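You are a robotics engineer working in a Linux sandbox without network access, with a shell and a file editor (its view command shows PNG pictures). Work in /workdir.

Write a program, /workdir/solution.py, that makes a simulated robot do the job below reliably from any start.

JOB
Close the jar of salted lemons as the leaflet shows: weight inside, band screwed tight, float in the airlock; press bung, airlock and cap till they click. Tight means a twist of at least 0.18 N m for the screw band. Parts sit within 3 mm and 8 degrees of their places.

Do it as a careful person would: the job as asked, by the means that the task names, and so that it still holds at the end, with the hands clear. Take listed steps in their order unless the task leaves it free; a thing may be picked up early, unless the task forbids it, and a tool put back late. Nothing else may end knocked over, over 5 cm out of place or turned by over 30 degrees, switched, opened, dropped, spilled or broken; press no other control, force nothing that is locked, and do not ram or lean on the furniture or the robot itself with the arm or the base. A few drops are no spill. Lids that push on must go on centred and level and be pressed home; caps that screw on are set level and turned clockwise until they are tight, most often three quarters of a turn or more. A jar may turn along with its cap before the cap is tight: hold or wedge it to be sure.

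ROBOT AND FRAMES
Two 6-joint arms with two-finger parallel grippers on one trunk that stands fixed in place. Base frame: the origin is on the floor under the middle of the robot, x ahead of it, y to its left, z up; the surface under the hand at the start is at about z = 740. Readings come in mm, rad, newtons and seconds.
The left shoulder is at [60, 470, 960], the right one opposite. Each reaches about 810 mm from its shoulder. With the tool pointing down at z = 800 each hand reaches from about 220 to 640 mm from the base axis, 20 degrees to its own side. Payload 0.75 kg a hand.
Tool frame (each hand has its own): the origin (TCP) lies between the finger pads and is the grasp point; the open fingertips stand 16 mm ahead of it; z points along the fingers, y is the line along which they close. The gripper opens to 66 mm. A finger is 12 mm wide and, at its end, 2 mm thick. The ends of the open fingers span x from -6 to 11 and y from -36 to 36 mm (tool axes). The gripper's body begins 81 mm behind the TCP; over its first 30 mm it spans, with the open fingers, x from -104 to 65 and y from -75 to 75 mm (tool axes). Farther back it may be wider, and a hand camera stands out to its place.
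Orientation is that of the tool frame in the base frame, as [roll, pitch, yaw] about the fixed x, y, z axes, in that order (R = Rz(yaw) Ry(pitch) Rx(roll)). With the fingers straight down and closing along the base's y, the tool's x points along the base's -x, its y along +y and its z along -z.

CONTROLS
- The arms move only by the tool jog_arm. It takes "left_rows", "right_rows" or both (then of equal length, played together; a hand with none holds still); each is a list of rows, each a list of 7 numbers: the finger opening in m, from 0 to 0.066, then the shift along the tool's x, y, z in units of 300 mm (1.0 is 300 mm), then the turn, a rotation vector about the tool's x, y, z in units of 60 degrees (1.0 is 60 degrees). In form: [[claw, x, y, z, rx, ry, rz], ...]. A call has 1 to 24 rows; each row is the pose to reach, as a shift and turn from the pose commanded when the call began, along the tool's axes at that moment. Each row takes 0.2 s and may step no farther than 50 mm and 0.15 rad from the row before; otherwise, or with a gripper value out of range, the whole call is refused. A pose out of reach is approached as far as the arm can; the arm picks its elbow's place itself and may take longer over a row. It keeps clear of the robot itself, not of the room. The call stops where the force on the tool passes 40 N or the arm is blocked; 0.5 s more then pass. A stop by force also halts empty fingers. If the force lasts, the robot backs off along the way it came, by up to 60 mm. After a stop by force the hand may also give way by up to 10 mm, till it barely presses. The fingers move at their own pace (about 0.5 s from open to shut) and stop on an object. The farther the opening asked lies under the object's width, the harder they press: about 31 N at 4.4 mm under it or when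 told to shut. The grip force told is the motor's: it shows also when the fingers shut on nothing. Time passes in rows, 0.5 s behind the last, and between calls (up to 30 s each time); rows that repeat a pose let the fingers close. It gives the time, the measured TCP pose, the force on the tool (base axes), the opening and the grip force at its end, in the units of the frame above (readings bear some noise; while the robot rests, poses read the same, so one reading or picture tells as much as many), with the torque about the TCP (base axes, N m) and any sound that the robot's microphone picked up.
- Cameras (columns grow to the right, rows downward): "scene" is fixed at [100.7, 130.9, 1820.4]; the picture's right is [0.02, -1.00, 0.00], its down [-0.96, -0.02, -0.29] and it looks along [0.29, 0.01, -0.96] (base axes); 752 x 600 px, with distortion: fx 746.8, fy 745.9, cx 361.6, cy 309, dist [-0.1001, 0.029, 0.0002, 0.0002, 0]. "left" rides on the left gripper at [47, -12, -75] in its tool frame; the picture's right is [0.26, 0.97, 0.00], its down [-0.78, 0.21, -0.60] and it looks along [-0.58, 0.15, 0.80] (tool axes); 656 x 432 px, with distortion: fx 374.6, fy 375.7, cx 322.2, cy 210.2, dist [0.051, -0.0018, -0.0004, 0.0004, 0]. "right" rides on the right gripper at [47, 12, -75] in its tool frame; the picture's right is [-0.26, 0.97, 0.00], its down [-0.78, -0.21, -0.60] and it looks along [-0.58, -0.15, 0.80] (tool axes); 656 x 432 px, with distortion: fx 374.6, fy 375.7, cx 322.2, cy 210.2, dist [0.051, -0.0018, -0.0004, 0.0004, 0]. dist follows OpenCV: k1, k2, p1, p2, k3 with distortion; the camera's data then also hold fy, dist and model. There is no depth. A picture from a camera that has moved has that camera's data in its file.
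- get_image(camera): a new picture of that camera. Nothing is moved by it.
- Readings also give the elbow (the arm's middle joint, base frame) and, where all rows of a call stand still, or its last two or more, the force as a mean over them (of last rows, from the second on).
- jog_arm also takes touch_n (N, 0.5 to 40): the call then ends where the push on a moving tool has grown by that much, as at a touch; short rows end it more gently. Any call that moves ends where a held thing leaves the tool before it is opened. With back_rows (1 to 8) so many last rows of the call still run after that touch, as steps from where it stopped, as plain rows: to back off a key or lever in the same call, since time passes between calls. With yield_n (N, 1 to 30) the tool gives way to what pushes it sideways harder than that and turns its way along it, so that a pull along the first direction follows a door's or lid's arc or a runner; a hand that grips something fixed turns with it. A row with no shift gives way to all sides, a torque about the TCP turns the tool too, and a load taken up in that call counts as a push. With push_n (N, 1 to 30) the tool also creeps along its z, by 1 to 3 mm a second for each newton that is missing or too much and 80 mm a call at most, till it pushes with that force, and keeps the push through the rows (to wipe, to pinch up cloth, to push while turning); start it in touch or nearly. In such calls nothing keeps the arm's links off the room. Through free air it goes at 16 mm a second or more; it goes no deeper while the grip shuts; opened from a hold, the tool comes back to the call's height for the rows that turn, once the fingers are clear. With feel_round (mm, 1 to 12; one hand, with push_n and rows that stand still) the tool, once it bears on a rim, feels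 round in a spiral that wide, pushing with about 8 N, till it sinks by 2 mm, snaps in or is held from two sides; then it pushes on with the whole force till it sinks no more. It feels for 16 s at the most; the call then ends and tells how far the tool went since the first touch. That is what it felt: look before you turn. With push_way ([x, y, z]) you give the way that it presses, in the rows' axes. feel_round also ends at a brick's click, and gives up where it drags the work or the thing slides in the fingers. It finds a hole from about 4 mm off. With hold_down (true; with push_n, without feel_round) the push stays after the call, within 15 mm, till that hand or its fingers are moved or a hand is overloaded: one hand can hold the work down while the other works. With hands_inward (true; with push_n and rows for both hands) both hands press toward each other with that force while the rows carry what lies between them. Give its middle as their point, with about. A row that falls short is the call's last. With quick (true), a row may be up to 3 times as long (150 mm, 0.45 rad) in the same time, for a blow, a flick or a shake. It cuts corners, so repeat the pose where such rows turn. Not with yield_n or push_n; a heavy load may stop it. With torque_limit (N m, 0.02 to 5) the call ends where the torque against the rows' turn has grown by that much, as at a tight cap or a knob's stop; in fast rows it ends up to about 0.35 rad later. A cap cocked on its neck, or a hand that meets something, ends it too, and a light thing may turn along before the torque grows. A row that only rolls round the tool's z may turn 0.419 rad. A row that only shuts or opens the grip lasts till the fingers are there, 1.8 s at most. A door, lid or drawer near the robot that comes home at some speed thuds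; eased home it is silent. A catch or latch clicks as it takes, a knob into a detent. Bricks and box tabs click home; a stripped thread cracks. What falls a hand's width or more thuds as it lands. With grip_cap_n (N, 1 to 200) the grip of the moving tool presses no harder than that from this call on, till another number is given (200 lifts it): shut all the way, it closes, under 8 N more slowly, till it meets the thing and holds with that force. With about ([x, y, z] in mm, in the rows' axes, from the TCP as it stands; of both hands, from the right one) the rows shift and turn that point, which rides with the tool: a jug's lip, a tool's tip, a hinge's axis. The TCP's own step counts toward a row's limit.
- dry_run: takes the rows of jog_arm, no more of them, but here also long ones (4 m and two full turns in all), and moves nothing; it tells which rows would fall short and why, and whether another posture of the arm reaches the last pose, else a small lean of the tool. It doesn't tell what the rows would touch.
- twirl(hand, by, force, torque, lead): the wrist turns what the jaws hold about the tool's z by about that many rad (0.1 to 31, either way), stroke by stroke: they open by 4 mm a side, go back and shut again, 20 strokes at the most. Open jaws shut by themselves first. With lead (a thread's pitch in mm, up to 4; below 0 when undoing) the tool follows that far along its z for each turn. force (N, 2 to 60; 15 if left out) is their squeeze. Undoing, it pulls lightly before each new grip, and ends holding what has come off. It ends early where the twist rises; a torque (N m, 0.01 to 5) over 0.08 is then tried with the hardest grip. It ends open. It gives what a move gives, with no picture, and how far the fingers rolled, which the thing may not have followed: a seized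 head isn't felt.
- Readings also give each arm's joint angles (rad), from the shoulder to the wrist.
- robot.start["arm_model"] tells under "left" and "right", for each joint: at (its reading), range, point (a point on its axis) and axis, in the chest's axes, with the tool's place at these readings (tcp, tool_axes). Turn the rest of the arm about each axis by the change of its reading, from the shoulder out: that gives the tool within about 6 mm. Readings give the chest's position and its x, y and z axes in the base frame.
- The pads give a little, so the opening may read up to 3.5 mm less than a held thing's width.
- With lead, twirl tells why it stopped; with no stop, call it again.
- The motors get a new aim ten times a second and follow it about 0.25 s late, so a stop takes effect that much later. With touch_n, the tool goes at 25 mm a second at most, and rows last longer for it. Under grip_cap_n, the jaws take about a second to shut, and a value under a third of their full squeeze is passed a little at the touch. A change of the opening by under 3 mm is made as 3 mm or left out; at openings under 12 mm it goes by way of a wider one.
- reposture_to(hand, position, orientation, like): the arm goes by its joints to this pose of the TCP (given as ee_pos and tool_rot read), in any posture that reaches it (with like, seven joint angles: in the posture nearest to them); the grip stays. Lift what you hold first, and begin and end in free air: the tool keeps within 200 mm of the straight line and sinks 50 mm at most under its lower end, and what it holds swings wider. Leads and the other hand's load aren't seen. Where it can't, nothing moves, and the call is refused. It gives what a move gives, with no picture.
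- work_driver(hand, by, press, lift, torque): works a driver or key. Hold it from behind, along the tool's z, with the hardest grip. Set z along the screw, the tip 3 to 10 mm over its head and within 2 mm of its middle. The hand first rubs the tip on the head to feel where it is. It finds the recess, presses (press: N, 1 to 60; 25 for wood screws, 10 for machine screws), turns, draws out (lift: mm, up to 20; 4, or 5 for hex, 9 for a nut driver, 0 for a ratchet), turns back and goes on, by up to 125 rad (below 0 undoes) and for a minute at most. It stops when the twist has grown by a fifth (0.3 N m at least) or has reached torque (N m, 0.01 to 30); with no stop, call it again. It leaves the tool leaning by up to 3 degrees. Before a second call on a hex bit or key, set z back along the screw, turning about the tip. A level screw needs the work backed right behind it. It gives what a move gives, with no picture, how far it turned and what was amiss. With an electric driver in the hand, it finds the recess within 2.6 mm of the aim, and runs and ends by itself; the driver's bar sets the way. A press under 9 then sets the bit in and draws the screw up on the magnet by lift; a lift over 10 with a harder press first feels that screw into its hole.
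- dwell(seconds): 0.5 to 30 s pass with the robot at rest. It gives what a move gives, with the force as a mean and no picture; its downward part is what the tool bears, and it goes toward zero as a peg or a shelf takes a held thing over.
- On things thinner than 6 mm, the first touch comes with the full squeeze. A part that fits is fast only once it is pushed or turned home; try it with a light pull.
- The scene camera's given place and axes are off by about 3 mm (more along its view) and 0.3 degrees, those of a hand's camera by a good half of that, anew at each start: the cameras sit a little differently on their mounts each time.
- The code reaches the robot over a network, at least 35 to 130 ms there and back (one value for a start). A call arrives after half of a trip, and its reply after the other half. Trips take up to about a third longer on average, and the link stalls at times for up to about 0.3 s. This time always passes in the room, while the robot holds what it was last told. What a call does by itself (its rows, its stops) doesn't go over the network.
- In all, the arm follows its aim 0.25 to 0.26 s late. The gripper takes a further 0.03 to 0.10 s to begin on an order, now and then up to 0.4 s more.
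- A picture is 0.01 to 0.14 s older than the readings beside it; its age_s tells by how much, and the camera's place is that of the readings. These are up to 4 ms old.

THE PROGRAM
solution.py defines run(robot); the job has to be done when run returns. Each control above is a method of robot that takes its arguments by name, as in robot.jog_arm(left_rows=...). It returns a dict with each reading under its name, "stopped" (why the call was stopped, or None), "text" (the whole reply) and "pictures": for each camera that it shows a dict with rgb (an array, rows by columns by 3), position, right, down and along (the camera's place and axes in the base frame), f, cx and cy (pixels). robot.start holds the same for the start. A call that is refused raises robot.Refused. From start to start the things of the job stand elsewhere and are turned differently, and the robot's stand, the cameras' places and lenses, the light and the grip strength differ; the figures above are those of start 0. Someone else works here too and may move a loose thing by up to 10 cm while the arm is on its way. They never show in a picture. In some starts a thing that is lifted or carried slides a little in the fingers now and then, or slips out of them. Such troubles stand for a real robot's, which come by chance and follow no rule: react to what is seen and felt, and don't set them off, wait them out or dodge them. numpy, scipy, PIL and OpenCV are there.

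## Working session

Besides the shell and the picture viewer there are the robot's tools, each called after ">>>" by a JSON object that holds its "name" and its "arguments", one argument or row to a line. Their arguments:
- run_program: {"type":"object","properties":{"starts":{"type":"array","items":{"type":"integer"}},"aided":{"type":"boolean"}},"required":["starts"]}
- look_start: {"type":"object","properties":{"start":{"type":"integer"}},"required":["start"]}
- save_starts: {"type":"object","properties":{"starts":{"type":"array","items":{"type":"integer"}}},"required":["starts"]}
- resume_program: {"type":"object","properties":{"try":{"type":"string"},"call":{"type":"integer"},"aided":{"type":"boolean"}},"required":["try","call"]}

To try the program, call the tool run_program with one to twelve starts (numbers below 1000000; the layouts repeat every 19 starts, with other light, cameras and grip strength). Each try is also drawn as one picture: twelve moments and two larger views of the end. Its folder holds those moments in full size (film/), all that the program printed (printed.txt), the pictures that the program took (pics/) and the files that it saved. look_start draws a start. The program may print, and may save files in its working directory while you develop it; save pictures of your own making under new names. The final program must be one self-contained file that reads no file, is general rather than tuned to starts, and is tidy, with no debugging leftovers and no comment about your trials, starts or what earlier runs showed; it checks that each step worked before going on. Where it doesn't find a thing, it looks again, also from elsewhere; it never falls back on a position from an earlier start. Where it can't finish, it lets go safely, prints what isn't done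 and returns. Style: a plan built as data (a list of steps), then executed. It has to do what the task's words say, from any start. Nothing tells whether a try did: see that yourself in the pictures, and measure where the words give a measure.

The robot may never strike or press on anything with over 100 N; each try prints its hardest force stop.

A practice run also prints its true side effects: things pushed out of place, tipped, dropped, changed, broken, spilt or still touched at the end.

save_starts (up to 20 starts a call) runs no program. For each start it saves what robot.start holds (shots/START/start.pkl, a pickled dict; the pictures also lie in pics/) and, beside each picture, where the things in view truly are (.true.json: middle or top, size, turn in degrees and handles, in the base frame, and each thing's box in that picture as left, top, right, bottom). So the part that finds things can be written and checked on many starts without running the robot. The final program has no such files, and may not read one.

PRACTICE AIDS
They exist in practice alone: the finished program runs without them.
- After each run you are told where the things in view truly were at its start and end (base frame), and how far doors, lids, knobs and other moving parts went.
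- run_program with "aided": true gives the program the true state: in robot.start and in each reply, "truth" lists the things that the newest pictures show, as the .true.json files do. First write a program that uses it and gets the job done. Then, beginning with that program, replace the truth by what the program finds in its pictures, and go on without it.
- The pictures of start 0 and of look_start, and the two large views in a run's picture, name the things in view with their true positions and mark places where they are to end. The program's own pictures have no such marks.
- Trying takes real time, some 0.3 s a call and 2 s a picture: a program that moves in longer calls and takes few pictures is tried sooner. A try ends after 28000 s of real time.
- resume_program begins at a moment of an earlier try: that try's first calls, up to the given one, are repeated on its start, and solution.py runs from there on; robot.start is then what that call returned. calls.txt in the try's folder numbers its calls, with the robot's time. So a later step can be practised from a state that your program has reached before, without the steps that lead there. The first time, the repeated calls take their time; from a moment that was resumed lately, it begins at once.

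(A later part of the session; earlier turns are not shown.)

```bash
cd /workdir/dev/src && cat 00_head.py 10_geom.py 20_arm.py 30_parts.py
```

```text
"""Closes the jar of salted lemons: weight, lid, screw band, bung, airlock cup, float and cap.

The parts are found by colour and measured by fitting their outlines in the pictures. The same
measurements calibrate the arms. Lengths are in mm, angles in rad and forces in N.
"""
from collections import Counter, namedtuple
from copy import copy
from itertools import product

import cv2
import numpy as np
from scipy import ndimage
from scipy.spatial.transform import Rotation

TABLE = 740.0
UP = np.array([0.0, 0.0, 1.0])
SIDE = {"left": 1.0, "right": -1.0}


class Setback(Exception):
    """A step went wrong in a way that another attempt may put right."""


class Lost(Setback):
    """A part is nowhere on the table."""


# ---------------------------------------------------------------- geometry

def turn(vector):
    return cv2.Rodrigues(np.asarray(vector, float))[0]


def turn_vector(matrix):
    return Rotation.from_matrix(matrix).as_rotvec()


def turn_y(angle):
    c, s = np.cos(angle), np.sin(angle)
    return np.array([[c, 0, s], [0, 1, 0], [-s, 0, c]])


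def turn_z(angle):
    c, s = np.cos(angle), np.sin(angle)
    return np.array([[c, -s, 0], [s, c, 0], [0, 0, 1]])


def frame(axes=np.eye(3), origin=(0, 0, 0)):
    result = np.eye(4)
    result[:3, :3], result[:3, 3] = axes, origin
    return result


def inverse(f):
    return frame(f[:3, :3].T, -f[:3, :3].T @ f[:3, 3])


def swing(vector, pivot, shift=0.0):
    """The motion that turns by a rotation vector about a pivot and then shifts."""
    axes = turn(vector)
    return frame(axes, pivot - axes @ pivot + shift)


def raised(f, height):
    return frame(origin=height * UP) @ f


def carry(f, points):
    return points @ f[:3, :3].T + f[:3, 3]


def carry_pose(f, pose):
    """A round part's pose is six numbers: its middle and its axis."""
    return np.r_[carry(f, pose[:3]), f[:3, :3] @ pose[3:]]


def unit(vector):
    return vector / (np.linalg.norm(vector, axis=-1, keepdims=True) + 1e-12)


def wrap(angle):
    return (angle + np.pi) % (2 * np.pi) - np.pi


def ramp(value):
    return np.clip(value, 0, 1)


def passes(eye, rays, solid):
    """Which rays from the eye miss a convex solid, given as rows (a, b, c, d) with a x + b y + c z <= d."""
    rate = rays @ solid[:, :3].T + 1e-9
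    cut = (solid[:, 3] - solid[:, :3] @ eye) / rate
    return np.where(rate < 0, cut, 0).max(-1) >= np.where(rate > 0, cut, 1).min(-1)


def spread(position, tilt):
    """Covariance of a pose with these standard deviations."""
    return np.diag([position ** 2] * 3 + [tilt ** 2] * 3).astype(float)


def tool_axes(heading, lean):
    """Fingers down and leaning towards the heading; a positive lean has the camera underneath."""
    return turn_z(heading) @ turn_y(np.pi - lean)


# ---------------------------------------------------------------- the arms

UPPER_ARM, ELBOW_BEND, FOREARM, HAND = np.hypot(60, 300), np.arctan2(60, 300), 300.0, 199.7
JOINT_LOW = np.array([-3.054, -1.815, 0.035, -3.054, -1.833, -3.054])
JOINT_HIGH = np.array([3.054, 1.222, 3.107, 3.054, 2.199, 3.054])
STIFFNESS = np.array([70.0, 265.0, 227.0, 58.0, 75.0, 20.0])  # N m per rad
FINGERTIP = np.array([3.0, 0.0, 16.0])
OPEN = 66.0


def shoulder(hand):
    return np.array([60.0, 470.0 * SIDE[hand], 960.0])


def chain(hand, q):
    """The tool frame, the joints' axes and a point on each axis."""
    sign = -SIDE[hand]
    base = turn_z(sign * q[0])
    root = shoulder(hand)
    elbow = root + base @ turn_y(q[1] + ELBOW_BEND)[:, 2] * UPPER_ARM
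    fore = base @ turn_y(q[1] + q[2])
    wrist = elbow + fore[:, 2] * FOREARM
    rolled = fore @ turn_z(sign * q[3])
    tool = rolled @ turn_y(q[4]) @ turn_z(sign * q[5])
    axes = np.array([sign * UP, base[:, 1], base[:, 1], sign * fore[:, 2], rolled[:, 1], sign * tool[:, 2]])
    return frame(tool, wrist + tool[:, 2] * HAND), axes, np.array([root, root, elbow, wrist, wrist, wrist])


def jacobian(hand, q):
    tool, axes, points = chain(hand, q)
    return np.vstack([np.cross(axes, tool[:3, 3] - points).T, axes.T])


def postures(hand, tool):
    """The joint angles, for both ways of bending the wrist, that put the tool there."""
    sign = -SIDE[hand]
    wrist = tool[:3, 3] - HAND * tool[:3, 2] - shoulder(hand)
    cosine = (wrist @ wrist - UPPER_ARM ** 2 - FOREARM ** 2) / (2 * UPPER_ARM * FOREARM)
    if abs(cosine) > 1:
        return []
    heading, bend = np.arctan2(wrist[1], wrist[0]), np.arccos(cosine)
    rise = (np.arctan2(np.hypot(wrist[0], wrist[1]), wrist[2])
            - np.arctan2(FOREARM * np.sin(bend), UPPER_ARM + FOREARM * cosine))
    m = (turn_z(heading) @ turn_y(rise + bend)).T @ tool[:3, :3]
    arm = [sign * heading, rise - ELBOW_BEND, bend + ELBOW_BEND]
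    a, b, c = np.arctan2(m[1, 2], m[0, 2]), np.arccos(np.clip(m[2, 2], -1, 1)), np.arctan2(m[2, 1], -m[2, 0])
    return [np.array(arm + [sign * a, b, sign * c]),
            np.array(arm + [wrap(sign * a + np.pi), -b, wrap(sign * c + np.pi)])]


def read_joints(reply, hand):
    """The joint angles, refined by the finer reading of the tool's pose."""
    q = np.delete(reply[hand + "_joint angles"], 2)
    tool = chain(hand, q)[0]
    axes = Rotation.from_euler("xyz", reply[hand + "_tool_rot"]).as_matrix()
    weight = 1 / np.array([0.2] * 3 + [0.0012] * 3)
    miss = np.r_[reply[hand + "_ee_pos"] - tool[:3, 3], turn_vector(axes @ tool[:3, :3].T)] * weight
    j = jacobian(hand, q) * weight[:, None]
    return q + np.linalg.solve(j.T @ j + np.eye(6) / 0.0006 ** 2, j.T @ miss)


def joint_lag(hand, q, push=0.0):
    """How far the commands lead the joints: the mean, from gravity, and the half-width, from friction.

    The shoulder's friction grows with its load, of which a downward push takes some away.
    """
    tool, axes, points = chain(hand, q)
    masses = [(1, 0.8, (points[1] + points[2]) / 2), (2, 1.0, 0.55 * points[2] + 0.45 * points[3]),
              (5, 1.0, carry(tool, np.array([-15.0, 0.0, -120.0])))]
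    load = np.array([9.81e-3 * sum(kg * axes[j] @ np.cross(UP, at - points[j]) for last, kg, at in masses if last >= j)
                     for j in range(6)])
    mean = -load * [0, 2.4, 1.8, 11, 6.3, 0]
    relief = push / 1000 * axes[1] @ np.cross(UP, tool[:3, 3] - points[1])
    half = np.array([2.5, 4.2 + 1.15 * abs(load[1] - relief), 7.8, 2.5, 3.2, 2.5])
    return mean / 1000, half / 1000


# ---------------------------------------------------------------- the parts

class Shape:
    """A round part, given in (radius, height) from its foot.

    The profile is its cross-section. Rings, walls and dark lines show as edges in a picture, and
    the painted stretch of the surface has its colour. The bulk is the room it takes up, as
    cylinders (radius, from, to). It can rest on the table at these tilts (degrees), the usual one first.
    """

    def __init__(self, name, colour, profile, rings, walls, painted, rests=(0, 90, 180),
                 lines=(), bulk=None, clear=False):
        self.name, self.colour, self.rests, self.clear = name, colour, np.radians(rests), clear
        self.radius, self.height = np.max([*profile, *rings], axis=0)
        self.bulk = bulk or [(self.radius, 0, self.height)]
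        middle = np.array([0, self.height / 2])
        self.profile = np.array(profile) - middle
        self.rings = np.array([*lines, *rings]) - middle
        self.lines, self.squash = len(lines), np.eye(3)
        self.walls = np.reshape(walls, (-1, 2, 2)) - middle
        self.size = np.hypot(self.radius, self.height / 2)
        section = np.zeros((int(self.height * 4) + 9, int(self.radius * 4) + 9), np.uint8)
        corners = [(r + 1 if r else -1, z + 1) for r, z in profile]
        cv2.fillPoly(section, [np.round(np.multiply(corners, 64)).astype(np.int32)], 1, shift=4)
        self.core = cv2.erode(section, np.ones((3, 3), np.uint8)).astype(bool)
        r, z = np.linspace(*(np.array(painted) - middle), 8).T
        angle = np.arange(96) * 2.4
        self.paint = np.c_[np.tile(r, 12) * np.cos(angle), np.tile(r, 12) * np.sin(angle), np.tile(z, 12)]

    @staticmethod
    def facing(pose):
        """The part's frame, with its x axis towards the origin (the camera)."""
        side = unit(np.cross(pose[:3], pose[3:]) + 1e-9)
        return frame(np.c_[np.cross(side, pose[3:]), side, pose[3:]], pose[:3])

    def hides(self, pose, points):
        """Which points, in the camera's frame, lie behind the part."""
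        rays, length = unit(points), np.linalg.norm(points, axis=1)
        nearest = rays @ pose[:3]
        hidden = (pose[:3] @ pose[:3] - nearest ** 2 < self.size ** 2) & (length > nearest - self.size)
        far = np.minimum(length - 0.8, nearest + self.size)[hidden, None]
        depth = far + np.minimum(nearest[hidden, None] - self.size - far, 0) * np.linspace(0, 1, 40) ** 1.5
        x, y, z = np.moveaxis(carry(inverse(self.facing(pose)), depth[..., None] * rays[hidden, None]), -1, 0)
        row = np.clip((z + self.height / 2 + 1) * 4 + 0.5, 0, self.core.shape[0] - 1).astype(int)
        column = np.clip((np.hypot(x, y) + 1) * 4 + 0.5, 0, self.core.shape[1] - 1).astype(int)
        hidden[hidden] = self.core[row, column].any(axis=1)
        return hidden

    def edges(self, pose, spacing):
        """Points and tangents of the edges that face the camera, and the number of the edge of each."""
        own = self.facing(pose)
        eye = inverse(own)[:3, 3]
        rows = []
        for n, (r, z) in enumerate(self.rings):
            a = np.linspace(0, 2 * np.pi, int(np.clip(2 * np.pi * r / spacing, 12, 120)), endpoint=False)
            rows.append(np.c_[r * np.cos(a), r * np.sin(a), z + 0 * a, -np.sin(a), np.cos(a), 0 * a, n + 0 * a])
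        for n, ((r0, z0), (r1, z1)) in enumerate(self.walls, len(self.rings)):
            slope = (r1 - r0) / (z1 - z0)
            cosine = (r0 + slope * (eye[2] - z0)) / max(eye[0], 1e-6)
            if abs(cosine) < 1:
                count = int(np.clip((z1 - z0) * unit(eye)[0] / spacing, 1, 40))
                z = z0 + (z1 - z0) * (np.arange(count) + 0.5) / count
                r = r0 + slope * (z - z0)
                for sine in np.sqrt(1 - cosine ** 2) * np.array([1, -1]):
                    along = np.tile([slope * cosine, slope * sine, 1, n], (count, 1))
                    rows.append(np.c_[r * cosine, r * sine, z, along])
        rows = np.vstack(rows)
        points = carry(own, rows[:, :3])
        shown = ~self.hides(pose, points) | (self.clear & (rows[:, 6] >= len(self.rings)))
        return (pose[:3] + (points[shown] - pose[:3]) @ self.squash, rows[shown, 3:6] @ own[:3, :3].T @ self.squash,
                rows[shown, 6].astype(int))

    def squashed(self, direction, share):
        """The same part, squeezed to a share of its width in one direction."""
        other = copy(self)
        other.squash = np.eye(3) - (1 - share) * np.outer(direction, direction)
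        return other

    def depth(self, tilt):
        """How far the part reaches under its middle when it's tilted this much."""
        return (self.profile @ [np.sin(tilt), -np.cos(tilt)]).max()

    def resting(self, x, y, tilt=0.0, heading=0.0):
        return np.r_[x, y, TABLE + self.depth(tilt), (turn_z(heading) @ turn_y(tilt))[:, 2]]

    def point(self, pose, height):
        """The point on the axis at this height over the foot."""
        return pose[:3] + pose[3:] * (height - self.height / 2)


JAR = Shape("jar", "yellow",
            [(0, 0), (46.8, 0), (46.8, 13.5), (45, 14.5), (44, 14.5), (44, 85), (21, 108), (0, 108)],
            rings=[(46.8, 0), (46.8, 13.5), (45, 14.5), (22.1, 111.6), (22.1, 133.8), (25.7, 133.8)],
            walls=[[(46.8, 0), (46.8, 13.5)]], painted=[(30, 40), (15, 105)], rests=[0],
            bulk=[(47, 0, 98), (36, 98, 109), (27, 109, 134)])
WEIGHT = Shape("weight", "brown",
               [(0, 0), (19, 0), (20, 1), (20, 7), (8.1, 9), (6.9, 19.6), (5.9, 20.6), (0, 20.6)],
               rings=[(19.4, 0.3), (20, 7), (6.9, 19.6), (5.9, 20.6), (8.1, 9)], walls=[[(20, 1), (20, 7)]],
               painted=[(18, 7), (2, 11)], rests=[0, 90, 133, 180])
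LID = Shape("lid", "white",
            [(7.2, 0), (21, 0), (21, 5.6), (25.75, 5.6), (25.75, 7.8), (12.5, 8), (12.5, 19.2), (7.2, 19.2)],
            rings=[(21, 0), (25.75, 5.6), (25.75, 7.8), (12.5, 19.1), (7.2, 18.2)], walls=[[(12.5, 8), (12.5, 19)]],
            painted=[(19, 8), (11, 18)], rests=[0, 139, 180])
BAND = Shape("band", "gold",
             [(26.5, 0), (29.25, 0), (29.25, 15.7), (27.8, 17.5), (19.5, 17.5), (19.5, 15), (26.5, 15)],
             rings=[(26.5, 0), (29.25, 0), (29.2, 15.7), (27.8, 17.5), (19.5, 17.5)],
             walls=[[(29.25, 0), (29.25, 15.7)]], painted=[(28, 6), (22, 17)])
BUNG = Shape("bung", "red",
             [(4.1, 0), (6.5, 0), (7.1, 3), (7.1, 8.6), (11.5, 8.6), (11.5, 19.5), (4.1, 19.5)],
             rings=[(4.1, 0), (6.5, 0), (11.5, 8.6), (11.46, 19.5), (4.1, 18.5)],
             walls=[[(11.46, 8.6), (11.46, 19.5)], [(7.1, 3), (7.1, 8.6)]], painted=[(10, 10), (8, 19)],
             rests=[0, 60, 90, 180])
CUP = Shape("airlock cup", "white",
            [(0, 0), (2.5, 0), (3.9, 3), (3.9, 15.3), (15, 15.3), (16, 17.3), (16, 61.8), (13.5, 61.8),
             (13.5, 17.5), (0, 17.5)],
            rings=[(2.5, 0), (15, 15.4), (15.8, 61.8), (13.5, 61.8)], lines=[(16.1, 39)],
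            walls=[[(16, 17.3), (16, 61.3)], [(13.5, 18), (13.5, 61)], [(3.9, 3), (3.9, 15.3)]],
            painted=[(11, 20), (11, 58)], rests=[90, 180], bulk=[(4, 0, 15), (16, 15, 62)], clear=True)
FLOAT = Shape("float", "orange", [(0, 0), (8.93, 0), (8.93, 30.9), (8, 32), (0, 32)],
              rings=[(6, 0), (8.93, 0), (8.93, 30.9)], walls=[[(8.93, 0), (8.93, 30.9)]],
              painted=[(7, 3), (6, 30)])
CAP = Shape("cap", "green", [(0, 0), (19.35, 0), (19.35, 12), (18.3, 13), (0, 13)],
            rings=[(17, 0), (19.35, 0), (19.3, 12.2)], walls=[[(19.35, 0), (19.35, 12)]],
            painted=[(18, 4), (4, 13)])
SHAPES = [JAR, BUNG, CAP, BAND, FLOAT, WEIGHT, LID, CUP]

# Hue and its spread in degrees, then the least and the most saturation.
COLOURS = {"red": (5, 9, 0.5, 2), "orange": (27, 8, 0.62, 2), "brown": (12, 15, 0.22, 0.68),
           "gold": (45, 11, 0.25, 2), "yellow": (52, 11, 0.35, 2), "green": (130, 28, 0.2, 2),
           "wood": (32, 9, 0.25, 0.7), "table": (210, 25, 0.11, 2)}
```

```bash
cd /workdir/dev/src && cat 40_vision.py 50_world.py 55_stock.py
```

```text
# ---------------------------------------------------------------- pictures

Sighting = namedtuple("Sighting", "pose covariance quality shown edges")  # in the camera's frame
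FAINT = 0.2  # sightings of a lower quality count for nothing


def camera_frame(data):
    u, _, v = np.linalg.svd(np.c_[data["right"], data["down"], data["along"]])
    return frame(u @ v, data["position"])


def finger_solids(opening):
    """Each finger as two convex solids in the tool frame."""
    half, solids = opening / 2, []
    for side in (1, -1):
        blade = [(0, 0, 1, 16.5), (0, 0, -1, 60), (1, 0, 0.19, 11.6), (-1, 0, 0.34, 8.0),
                 (0, side, 0.46, half + 9.9), (0, -side, -0.09, -half - 0.9)]
        root = [(0, 0, 1, -52), (0, 0, -1, 70), (1, 0, 0, 32), (-1, 0, 0, 30),
                (0, side, 0, half + 42), (0, -side, 0, -half - 4.5)]
        solids += [np.array(blade), np.array(root)]
    return solids


class Picture:
    """One picture with its lens. Points and poses are in the camera's frame."""

    def __init__(self, data, mount=None, opening=None):
        self.rgb, self.mount, self.opening = data["rgb"], mount, opening
        self.size = np.array(self.rgb.shape[1::-1])
        self.focal = np.array([data["f"], data.get("fy", data["f"])])
        self.centre = np.array([data["cx"], data["cy"]])
        self.lens = data.get("dist", np.zeros(5))
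        self.log = cv2.GaussianBlur(np.log(self.rgb.astype(np.float32) + 25), (0, 0), 0.7)
        gx, gy = cv2.Sobel(self.log, -1, 1, 0) / 4, cv2.Sobel(self.log, -1, 0, 1) / 4
        steep = np.sqrt((gx * gx + gy * gy).sum(2))
        # Edge directions as doubled angles, so that dark-to-light and light-to-dark count alike.
        self.grain = np.dstack([(gx * gx - gy * gy).sum(2), 2 * (gx * gy).sum(2)])
        self.grain /= (steep * (steep + 0.12) + 1e-6)[..., None]
        self.hsv = cv2.cvtColor(cv2.GaussianBlur(self.rgb.astype(np.float32), (0, 0), 0.8), cv2.COLOR_RGB2HSV)
        self.maps = {}
        # Every fourth pixel: 1 where the fingers leave the view free.
        grid = np.dstack(np.meshgrid(*(np.arange(0.0, n, 4) for n in self.size)))
        lens = np.array([[self.focal[0], 0, self.centre[0]], [0, self.focal[1], self.centre[1]], [0, 0, 1]])
        rays = cv2.undistortPoints(grid.reshape(-1, 1, 2), lens, np.array(self.lens, float))[:, 0]
        far = np.c_[rays, np.ones(len(rays))] * 1000
        self.uncovered = self.shows(far).reshape(grid.shape[:2]).astype(np.float32)

    def colour(self, name):
        """How much each pixel has this colour, from 0 to 1."""
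        if name not in self.maps:
            hue, saturation, value = cv2.split(self.hsv)
            if name == "white":
                match = ramp(1.2 - saturation / 0.3) * ramp(value / np.median(value) * 3 - 1.8)
            elif name == "warm":
                match = ramp(1 - (self.log[..., 2] - self.log[..., 0]) / 0.35)
            else:
                middle, width, least, most = COLOURS[name]
                match = (ramp(2 - 1.5 * np.abs((hue - middle + 180) % 360 - 180) / width) * ramp(value / 12 - 1)
                         * ramp((saturation - least) * 10 + 0.5) * ramp((most - saturation) * 10 + 0.5))
            if name == "table":
                match = np.maximum(match, ramp((self.rgb[..., 2] - 243.0) / 8))
            self.maps[name] = match.astype(np.float32)
        return self.maps[name]

    def project(self, points):
        x, y = np.moveaxis(np.clip(points[..., :2] / np.maximum(points[..., 2:], 1), -1.3, 1.3), -1, 0)
        k1, k2, p1, p2 = self.lens[:4]
        r2 = x * x + y * y
        gain = 1 + k1 * r2 + k2 * r2 * r2
        return np.stack([x * gain + 2 * p1 * x * y + p2 * (r2 + 2 * x * x),
                         y * gain + 2 * p2 * x * y + p1 * (r2 + 2 * y * y)], -1) * self.focal + self.centre

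    def shows(self, points, others=()):
        """Which points are in view and behind neither a finger nor one of the other parts."""
        pixels = self.project(points)
        shown = (points[:, 2] > 20) & (pixels > 3).all(1) & (pixels < self.size - 4).all(1)
        if self.opening is not None:
            for solid in finger_solids(self.opening):
                shown &= passes(self.mount[:3, 3], points @ self.mount[:3, :3].T, solid)
        for shape, pose in others:
            shown[shown] = ~shape.hides(pose, points[shown])
        return shown

    @staticmethod
    def sample(image, pixels, border=cv2.BORDER_REPLICATE):
        grid = np.array(pixels, np.float32, ndmin=3, order="C")
        return cv2.remap(image, grid, None, cv2.INTER_LINEAR, borderMode=border)

    def outline(self, shape, pose, others=()):
        """The visible edge points of a part, their pixels, normals and edge numbers, and their share of all."""
        points, tangents, edge = shape.edges(pose, 3.5 * np.linalg.norm(pose[:3]) / self.focal[0])
        shown = self.shows(points, others)
        points, pixels = points[shown], self.project(points[shown])
        along = unit(self.project(points + 0.2 * tangents[shown]) - pixels)
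        return points, pixels, along[:, ::-1] * [1, -1], edge[shown], shown.sum() / max(len(shown), 1)

    def agreement(self, pixels, normals, reach):
        """How well the picture's edges follow an outline, for each shift of up to reach pixels."""
        cells = np.round(pixels).astype(int)
        low, high = cells.min(0), cells.max(0) + 1
        stencil = np.zeros((*(high - low)[::-1], 2), np.float32)
        doubled = np.c_[normals[:, 0] ** 2 - normals[:, 1] ** 2, 2 * normals[:, 0] * normals[:, 1]]
        np.add.at(stencil, tuple((cells - low).T[::-1]), doubled)
        x, y = np.meshgrid(np.arange(low[0] - reach, high[0] + reach), np.arange(low[1] - reach, high[1] + reach))
        window = cv2.remap(self.grain, x.astype(np.float32), y.astype(np.float32), cv2.INTER_NEAREST)
        return cv2.matchTemplate(window, stencil, cv2.TM_CCORR) / len(pixels)

    def align(self, shape, guesses, reach, others=()):
        """Shifts each guess by up to reach mm across the view to its best fit; best first."""
        results = []
        for pose in guesses:
            _, pixels, normals, _, share = self.outline(shape, pose, others)
            if len(pixels) < 12:
                continue
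            scale = self.focal[0] / pose[2]
            span = int(np.clip(reach * scale, 2, 70))
            score = cv2.GaussianBlur(self.agreement(pixels, normals, span), (0, 0), 1.0) * share ** 0.25
            row, column = np.unravel_index(score.argmax(), score.shape)
            results.append((score.max(), pose + np.r_[column - span, row - span, 0, 0, 0, 0] / scale))
        return [pose for _, pose in sorted(results, key=lambda result: -result[0])]

    def edge_peaks(self, pixels, normals, dark, reach):
        """Offsets and strengths of the edges (or dark lines) that cross each normal."""
        offsets = np.arange(-reach - 2.5, reach + 2.6, 0.5)
        lines = pixels[:, None] + offsets[:, None] * normals[:, None]
        aside = normals[:, None, ::-1] * [1.5, -1.5]
        level = sum(self.sample(self.log, lines + k * aside) for k in (-1, 0, 1)) / 3
        edge = np.linalg.norm(level[:, 7:-3] - level[:, 3:-7], axis=2)
        trough = np.maximum((level[:, 10:] + level[:, :-10]) / 2 - level[:, 5:-5], 0).sum(2)
        strength = np.where(dark[:, None], trough, edge)
        before, here, after = strength[:, :-2], strength[:, 1:-1], strength[:, 2:]
        peak = (here >= before) & (here > after)
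        between = 0.25 * (before - after) / np.minimum(before - 2 * here + after, -1e-6)
        return offsets[6:-6] + peak * between, peak * here / (here + 0.12)

    def fit(self, shape, guess, covariance, others=(), expected=None):
        """Fits a part's outline to the edges near a guess; None if too little of it shows.

        Colour counts for less where the part is expected, since it may lie in the hand's shadow.
        """
        pose, prior = guess, np.linalg.inv(covariance)
        expected, least_tint = (guess, 0.0) if expected is None else (expected, 0.33)
        for reach, widths in ((5, (3, 2, 1.5)), (3, (1.5, 1, 1)), (2.5, (1, 0.7, 0.7))):
            points, pixels, normals, edge, share = self.outline(shape, pose, others)
            dark = edge < shape.lines
            if len(points) < 12:
                return None
            slope = np.stack([((self.project(points + 0.01 * e) - pixels) * normals).sum(1) * 100
                              for e in np.eye(3)], 1)
            j = np.c_[slope, np.cross(np.cross(points - pose[:3], slope), pose[3:])]
            offsets, strengths = self.edge_peaks(pixels, normals, dark, reach)
            step, each = np.zeros(6), np.arange(len(points))
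            for width in widths:
                pull = strengths ** 2 / (1 + ((offsets - (j @ step)[:, None]) / width) ** 2) ** 2
                best = pull.argmax(1)
                weight = 2 * pull[each, best]
                information = j.T @ (j * weight[:, None]) + prior
                step = np.linalg.solve(information, j.T @ (weight * offsets[each, best]) + prior @ (expected - pose))
            pose = np.r_[pose[:3] + step[:3], unit(pose[3:] + step[3:])]
        paint = carry(shape.facing(pose), shape.paint)
        paint = paint[self.shows(paint, others)]
        tint = self.sample(self.colour(shape.colour), self.project(paint)).mean() if len(paint) > 7 else 0.45
        grain = self.sample(self.grain, pixels + normals * (j @ step)[:, None])[0]
        match = grain[:, 0] * (normals[:, 0] ** 2 - normals[:, 1] ** 2) + grain[:, 1] * 2 * normals.prod(1)
        weights = 1 / (np.bincount(edge)[edge] + 6)
        match = np.average(np.where(dark, np.sqrt(pull.max(1)), match), weights=weights)
        pixel = np.linalg.norm(pose[:3]) / self.focal[0]
        blur = spread(0.25 * pixel, 0.4 * pixel / shape.size)
        blur[:3, :3] += np.outer(pose[:3], pose[:3]) * (0.3 * pixel / shape.size) ** 2
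        quality = match * ramp(max(tint, min(3 * tint, least_tint)) / 0.6)
        return Sighting(pose, np.linalg.inv(information) + blur, quality, share, weights.sum())

    def track(self, shape, expected, covariance, others=()):
        """Measures a part close to where it is expected."""
        ray = unit(expected[:3])
        across = np.eye(3) - np.outer(ray, ray)
        reach = 3 * np.sqrt(np.linalg.eigvalsh(across @ covariance[:3, :3] @ across)[-1])
        depth = np.sqrt(ray @ covariance[:3, :3] @ ray)
        steps = (0, -1.2, 1.2) if depth * shape.size * self.focal[0] > 2 * expected[2] ** 2 else (0,)
        guesses = [expected + np.r_[ray, 0, 0, 0] * depth * k for k in steps]
        square = np.eye(3) - np.outer(expected[3:], expected[3:])
        variances, directions = np.linalg.eigh(square @ covariance[3:, 3:] @ square)
        for variance, direction in zip(variances, directions.T):
            count = min(int(np.sqrt(max(variance, 0)) / 0.06), 4)
            guesses = [np.r_[guess[:3], unit(guess[3:] + 0.1 * k * direction)]
                       for guess in guesses for k in range(-count, count + 1)]
        fits = [self.fit(shape, guess, covariance, others, expected)
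                for guess in [expected] + self.align(shape, guesses, reach, others)[:1 + (len(guesses) > 3)]]
        prior = np.linalg.inv(covariance)
        return max(filter(None, fits), default=None,
                   key=lambda fit: fit.quality - 0.01 * (fit.pose - expected) @ prior @ (fit.pose - expected))

    def recognise(self, shape, expectations, others=()):
        """The best sighting for some pairs of pose and covariance, favouring the earlier; None if it's faint."""
        best, least = None, FAINT + 0.05
        for pose, covariance in expectations:
            sighting = self.track(shape, pose, covariance, others)
            if sighting and sighting.quality > least:
                best, least = sighting, sighting.quality + 0.06
        return best

    def search(self, shape, camera, slack, tilts, others=()):
        """Sightings of a part anywhere on the table, best first; slack is the camera's doubt, in rad."""
        x, y = np.meshgrid(np.arange(150, 800, 2.5), np.arange(-600, 600, 2.5), indexing="ij")
        z = TABLE + shape.depth(tilts[0]) * (1.2 if tilts[0] == 0 else 1)
        to_camera = inverse(camera)
        points = carry(to_camera, np.dstack([x, y, z + 0 * x]))
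        pixels = self.project(points)
        shown = self.sample(self.uncovered, pixels / 4, cv2.BORDER_CONSTANT) * (points[..., 2] > 20)
        tint, table = (self.sample(self.colour(name), pixels) * shown for name in (shape.colour, "table"))
        width = shape.radius / 2.5
        blobs = cv2.GaussianBlur(tint, (0, 0), 0.7 * width) - cv2.GaussianBlur(tint, (0, 0), 1.8 * width)
        blobs *= ramp(0.1 + 3 * cv2.GaussianBlur(table, (0, 0), 1.5 * width))
        peaks = np.argwhere((blobs > 0.015) & (blobs == ndimage.maximum_filter(blobs, int(2 * width))))
        sightings = []
        for (i, k), tilt in product(sorted(peaks, key=lambda peak: -blobs[tuple(peak)])[:6], tilts):
            lying = np.sin(tilt) > 0.1
            poses = [carry_pose(to_camera, shape.resting(x[i, k], y[i, k], tilt, heading))
                     for heading in np.arange(24 if lying else 1) * np.pi / 12]
            if slack > 0.02 and not lying:
                poses = [poses[0] * np.repeat([1 + slack * n, 1], 3) for n in (-1, 0, 1)]
            for guess in self.align(shape, poses, 0.7 * shape.size + 4, others)[:2 if lying else 1]:
                covariance = spread(4, 0.12 if lying else slack + 0.01)
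                covariance[:3, :3] += np.outer(guess[:3], guess[:3]) * slack ** 2
                sighting = self.fit(shape, guess, covariance, others)
                if sighting:
                    credit = self.on_table(shape, sighting.pose) * ramp(0.3 + sighting.shown)
                    if shape.clear and lying:
                        credit *= self.stem_first(shape, sighting.pose, others)
                    # Among several ways of resting, the usual one and those that explain more edges count for more.
                    evidence = (sighting.edges / 3) ** 0.75 * (1 + 0.1 * (tilt == tilts[0])) if len(tilts) > 1 else 1
                    sightings.append(sighting._replace(quality=FAINT + (sighting.quality * credit - FAINT) * evidence))
        return sorted(sightings, key=lambda sighting: -sighting.quality)

    def stem_first(self, shape, pose, others):
        """Near 1 if the stem shows at the foot of a lying part, near 0.2 if it shows at the other end."""
        tints = []
        for low in (3, shape.height + 4):
            points = np.array([shape.point(pose, low + height) for height in range(9)])
            points = points[self.shows(points - 5 * unit(points), others)]
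            tints.append(self.sample(self.colour(shape.colour), self.project(points)).mean() if len(points) else 0.3)
        return ramp(0.75 + 0.6 * (tints[0] - tints[1]))

    def on_table(self, shape, pose):
        """Near 1 if the table shows round a part, near 0 for a drawing on the leaflet."""
        a = np.linspace(0, 2 * np.pi, 32, endpoint=False)
        ring = pose[:3] + np.c_[np.cos(a), np.sin(a), 0 * a] * (shape.size + 3)
        ring = ring[self.shows(ring)]
        return ramp(0.2 + 2.5 * self.sample(self.colour("table"), self.project(ring)).mean()) if len(ring) else 0.0


# ---------------------------------------------------------------- what is known

View = namedtuple("View", "camera q picture")


class World:
    """Estimates the errors of the arms and the cameras together with the poses of the parts.

    An arm's errors: six joint offsets, the turn and shift of its base, and those of its camera.
    The earlier belief (mean, prior) and the sightings made since give the state and its covariance.
    """

    ARM_DOUBT = np.repeat([0.04, 0.005, 3.0, 0.003, 1.2], [6, 3, 3, 3, 3])
    SCENE_DOUBT = np.repeat([0.007, 4.0], 3)

    def __init__(self, start):
        doubts = {"left": self.ARM_DOUBT, "right": self.ARM_DOUBT, "scene": self.SCENE_DOUBT,
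                  **dict.fromkeys(SHAPES, np.ones(6))}
        ends = np.cumsum([len(doubt) for doubt in doubts.values()])
        self.index = dict(zip(doubts, np.split(np.arange(ends[-1]), ends[:-1])))
        self.state, self.covariance = np.zeros(ends[-1]), np.diag(np.concatenate(list(doubts.values())) ** 2)
        self.mean, self.prior, self.sightings = self.state.copy(), self.covariance.copy(), []
        self.placed, self.refuted = [], []
        self.scene, self.mounts = camera_frame(start["pictures"]["scene"]), {}
        for hand in SIDE:
            tool = chain(hand, read_joints(start, hand))[0]
            axes = tool[:3, :3].T @ camera_frame(start["pictures"][hand])[:3, :3]
            self.mounts[hand] = frame(axes, [47.15, -12.5 * SIDE[hand], -75.5])

    def remove(self, shape):
        self.placed = [other for other in self.placed if other is not shape]
        self.sightings = [sighting for sighting in self.sightings if sighting[1] is not shape]

    def refute(self, shape):
        """Notes that a part isn't as it was believed to be."""
        self.refuted.append((shape, self.pose(shape).copy()))
        self.remove(shape)

    def place(self, shape, pose, doubt, on=None):
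        """Starts a new belief about a part's pose. If it sits on another part, it moves with that."""
        self.remove(shape)
        self.placed.append(shape)
        index = self.index[shape]
        self.mean[index] = self.state[index] = pose
        for matrix in (self.prior, self.covariance):
            matrix[index] = matrix[self.index[on]] if on else 0
            matrix[:, index] = matrix[:, self.index[on]] if on else 0
            matrix[index, index] += np.square(doubt)

    def place_on_table(self, shape, pose):
        level = abs(pose[5]) > 0.99
        self.place(shape, pose, [100, 100, 0.3, 0.004, 0.004, 0.01] if level else [100, 100, 0.7, 1, 1, 0.02])

    def unsettle(self, keys, doubt, shift=0.0):
        """Allows for a change that these parts, or the errors of an arm, have in common."""
        index = np.concatenate([self.index[key] for key in keys])
        for values, matrix in ((self.mean, self.prior), (self.state, self.covariance)):
            values[index] += np.tile(shift + np.zeros(len(doubt)), len(keys))
            matrix[np.ix_(index, index)] += np.tile(np.diag(np.square(doubt)), (len(keys), len(keys)))

    def pose(self, shape):
        return self.state[self.index[shape]]

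    def parts(self, *left_out):
        return [(shape, self.pose(shape)) for shape in self.placed if shape not in left_out]

    def base(self, hand):
        errors = self.state[self.index[hand]]
        return swing(errors[6:9], shoulder(hand), errors[9:12])

    def offsets(self, hand):
        return self.state[self.index[hand][:6]]

    def tool(self, hand, q):
        """Where the tool truly is when the joints read q."""
        return self.base(hand) @ chain(hand, q + self.offsets(hand))[0]

    def postures(self, hand, tool):
        """The joint readings at which the tool truly is there."""
        return [q - self.offsets(hand) for q in postures(hand, inverse(self.base(hand)) @ tool)]

    def mount(self, hand):
        errors = self.state[self.index[hand]]
        return swing(errors[12:15], FINGERTIP, errors[15:]) @ self.mounts[hand]

    def camera(self, view):
        """A view's camera frame, and for each of its errors the turn and shift that it causes."""
        def free(axes, pivot):
            return np.block([[axes.T, np.cross(pivot, axes.T)], [0 * axes, axes.T]])

        if view.camera == "scene":
            errors, place = self.state[self.index["scene"]], self.scene[:3, 3]
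            return swing(errors[:3], place, errors[3:]) @ self.scene, free(np.eye(3), place)
        hand = view.camera
        tool, axes, points = chain(hand, view.q + self.offsets(hand))
        twists = np.vstack([np.c_[axes, np.cross(points, axes)], free(np.eye(3), shoulder(hand)),
                            free(tool[:3, :3], carry(tool, FINGERTIP))])
        return self.base(hand) @ tool @ self.mount(hand), twists

    def in_view(self, view, *left_out):
        """The parts and their poses in a view's camera frame."""
        to_camera = inverse(self.camera(view)[0])
        return [(shape, carry_pose(to_camera, pose)) for shape, pose in self.parts(*left_out)]

    def linearise(self, view, shape):
        """A part's pose in a view, its derivatives and the indices of the state that they belong to."""
        camera, twists = self.camera(view)
        pose, axes = self.pose(shape), camera[:3, :3]
        by_errors = -np.c_[(np.cross(twists[:, :3], pose[:3]) + twists[:, 3:]) @ axes,
                           np.cross(twists[:, :3], pose[3:]) @ axes].T
        return (carry_pose(inverse(camera), pose), np.c_[by_errors, np.kron(np.eye(2), axes.T)],
                np.r_[self.index[view.camera], self.index[shape]])

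    def predict(self, view, shape):
        """Where a part should show in a view, with the covariance of that."""
        pose, j, index = self.linearise(view, shape)
        return pose, j @ self.covariance[np.ix_(index, index)] @ j.T

    def add(self, view, shape, sighting):
        wobble = spread(0.15 + 0.0012 * np.linalg.norm(sighting.pose[:3]), 0.003)
        self.sightings.append((view, shape, sighting.pose,
                               np.linalg.cholesky(np.linalg.inv(sighting.covariance + wobble)).T))

    def solve(self, tolerances=(12, 6, 3, 3)):
        """Robust least squares, one round for each tolerance (in standard deviations)."""
        earlier = np.linalg.inv(self.prior)
        for tolerance in tolerances:
            information, pull = earlier.copy(), earlier @ (self.mean - self.state)
            for view, shape, seen, weights in self.sightings:
                pose, j, index = self.linearise(view, shape)
                j, miss = weights @ j, weights @ (seen - pose)
                trust = 1 / (1 + miss @ miss / tolerance ** 2)
                information[np.ix_(index, index)] += trust * j.T @ j
                pull[index] += trust * j.T @ miss
            self.covariance = np.linalg.inv(information)
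            self.state = self.state + self.covariance @ pull
            for shape in self.placed:
                self.state[self.index[shape][3:]] = unit(self.pose(shape)[3:])

    def learn(self):
        """Works the sightings into the belief for good."""
        self.solve()
        self.mean, self.prior, self.sightings = self.state.copy(), (self.covariance + self.covariance.T) / 2, []


# ---------------------------------------------------------------- finding parts

def on_the_table(shape, camera, pose):
    """The resting pose, in the base frame, that a sighting stands for."""
    middle, axis = np.split(carry_pose(camera, pose), 2)
    tilt = min(shape.rests, key=lambda rest: abs(rest - np.arccos(np.clip(axis[2], -1, 1))))
    rest, eye = shape.resting(0, 0, tilt, np.arctan2(axis[1], axis[0])), camera[:3, 3]
    rest[:3] = eye + (middle - eye) * (rest[2] - eye[2]) / min(middle[2] - eye[2], -1)
    return rest


def agree(world, shape, found, gate, least=0.04):
    """Places a part at the free spot that most of the (view, sightings) pairs bear out. True if there is one."""
    def alike(a, b):
        return np.linalg.norm(a[:3] - b[:3]) < gate and a[3:] @ b[3:] > 0.9

    spots = [[(s, on_the_table(shape, world.camera(view)[0], s.pose)) for s in sightings if s.quality > FAINT]
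             for view, sightings in found]
    best, most = None, 0.0
    for sighting, pose in (pair for pairs in spots for pair in pairs):
        if gate < 20 and any(np.linalg.norm((at - pose)[:2]) < other.radius + 0.3 * shape.radius
                             for other, at in world.parts(shape)):
            continue
        backers = []
        for (view, _), pairs in zip(found, spots):
            backers += [(view, s) for s, other in pairs if alike(other, pose)][:1]
        support = sum((s.quality - FAINT) ** 2 for _, s in backers) + 0.1 * (sighting.quality - FAINT) ** 2
        rank = support * 0.7 ** sum(part is shape and alike(at, pose) for part, at in world.refuted)
        if support > least and rank > most:
            best, most = (pose, backers), rank
    if best:
        world.place_on_table(shape, best[0])
        for view, sighting in best[1]:
            world.add(view, shape, sighting)
    return best is not None


def search(world, shape, view, tilts):
    """A calibrated view and the sightings of a part in it."""
    return view, view.picture.search(shape, world.camera(view)[0], 0.012, tilts, world.in_view(view, shape))


def calibrate(world, views):
    """Finds the standing parts in the first pictures and calibrates the arms on them."""
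    found = {shape: [(view, view.picture.search(shape, world.camera(view)[0],
                                                0.01 if view.camera == "scene" else 0.06, [0.0]))
                     for view in views] for shape in SHAPES if shape.rests[0] == 0}
    for gate in (70, 25, 12):
        for shape in found:
            world.remove(shape)
        for shape in found:
            agree(world, shape, found[shape], gate)
        world.solve([*(gate / 5 * np.array([8, 4, 2, 1, 1])), 4, 3, 3])
```

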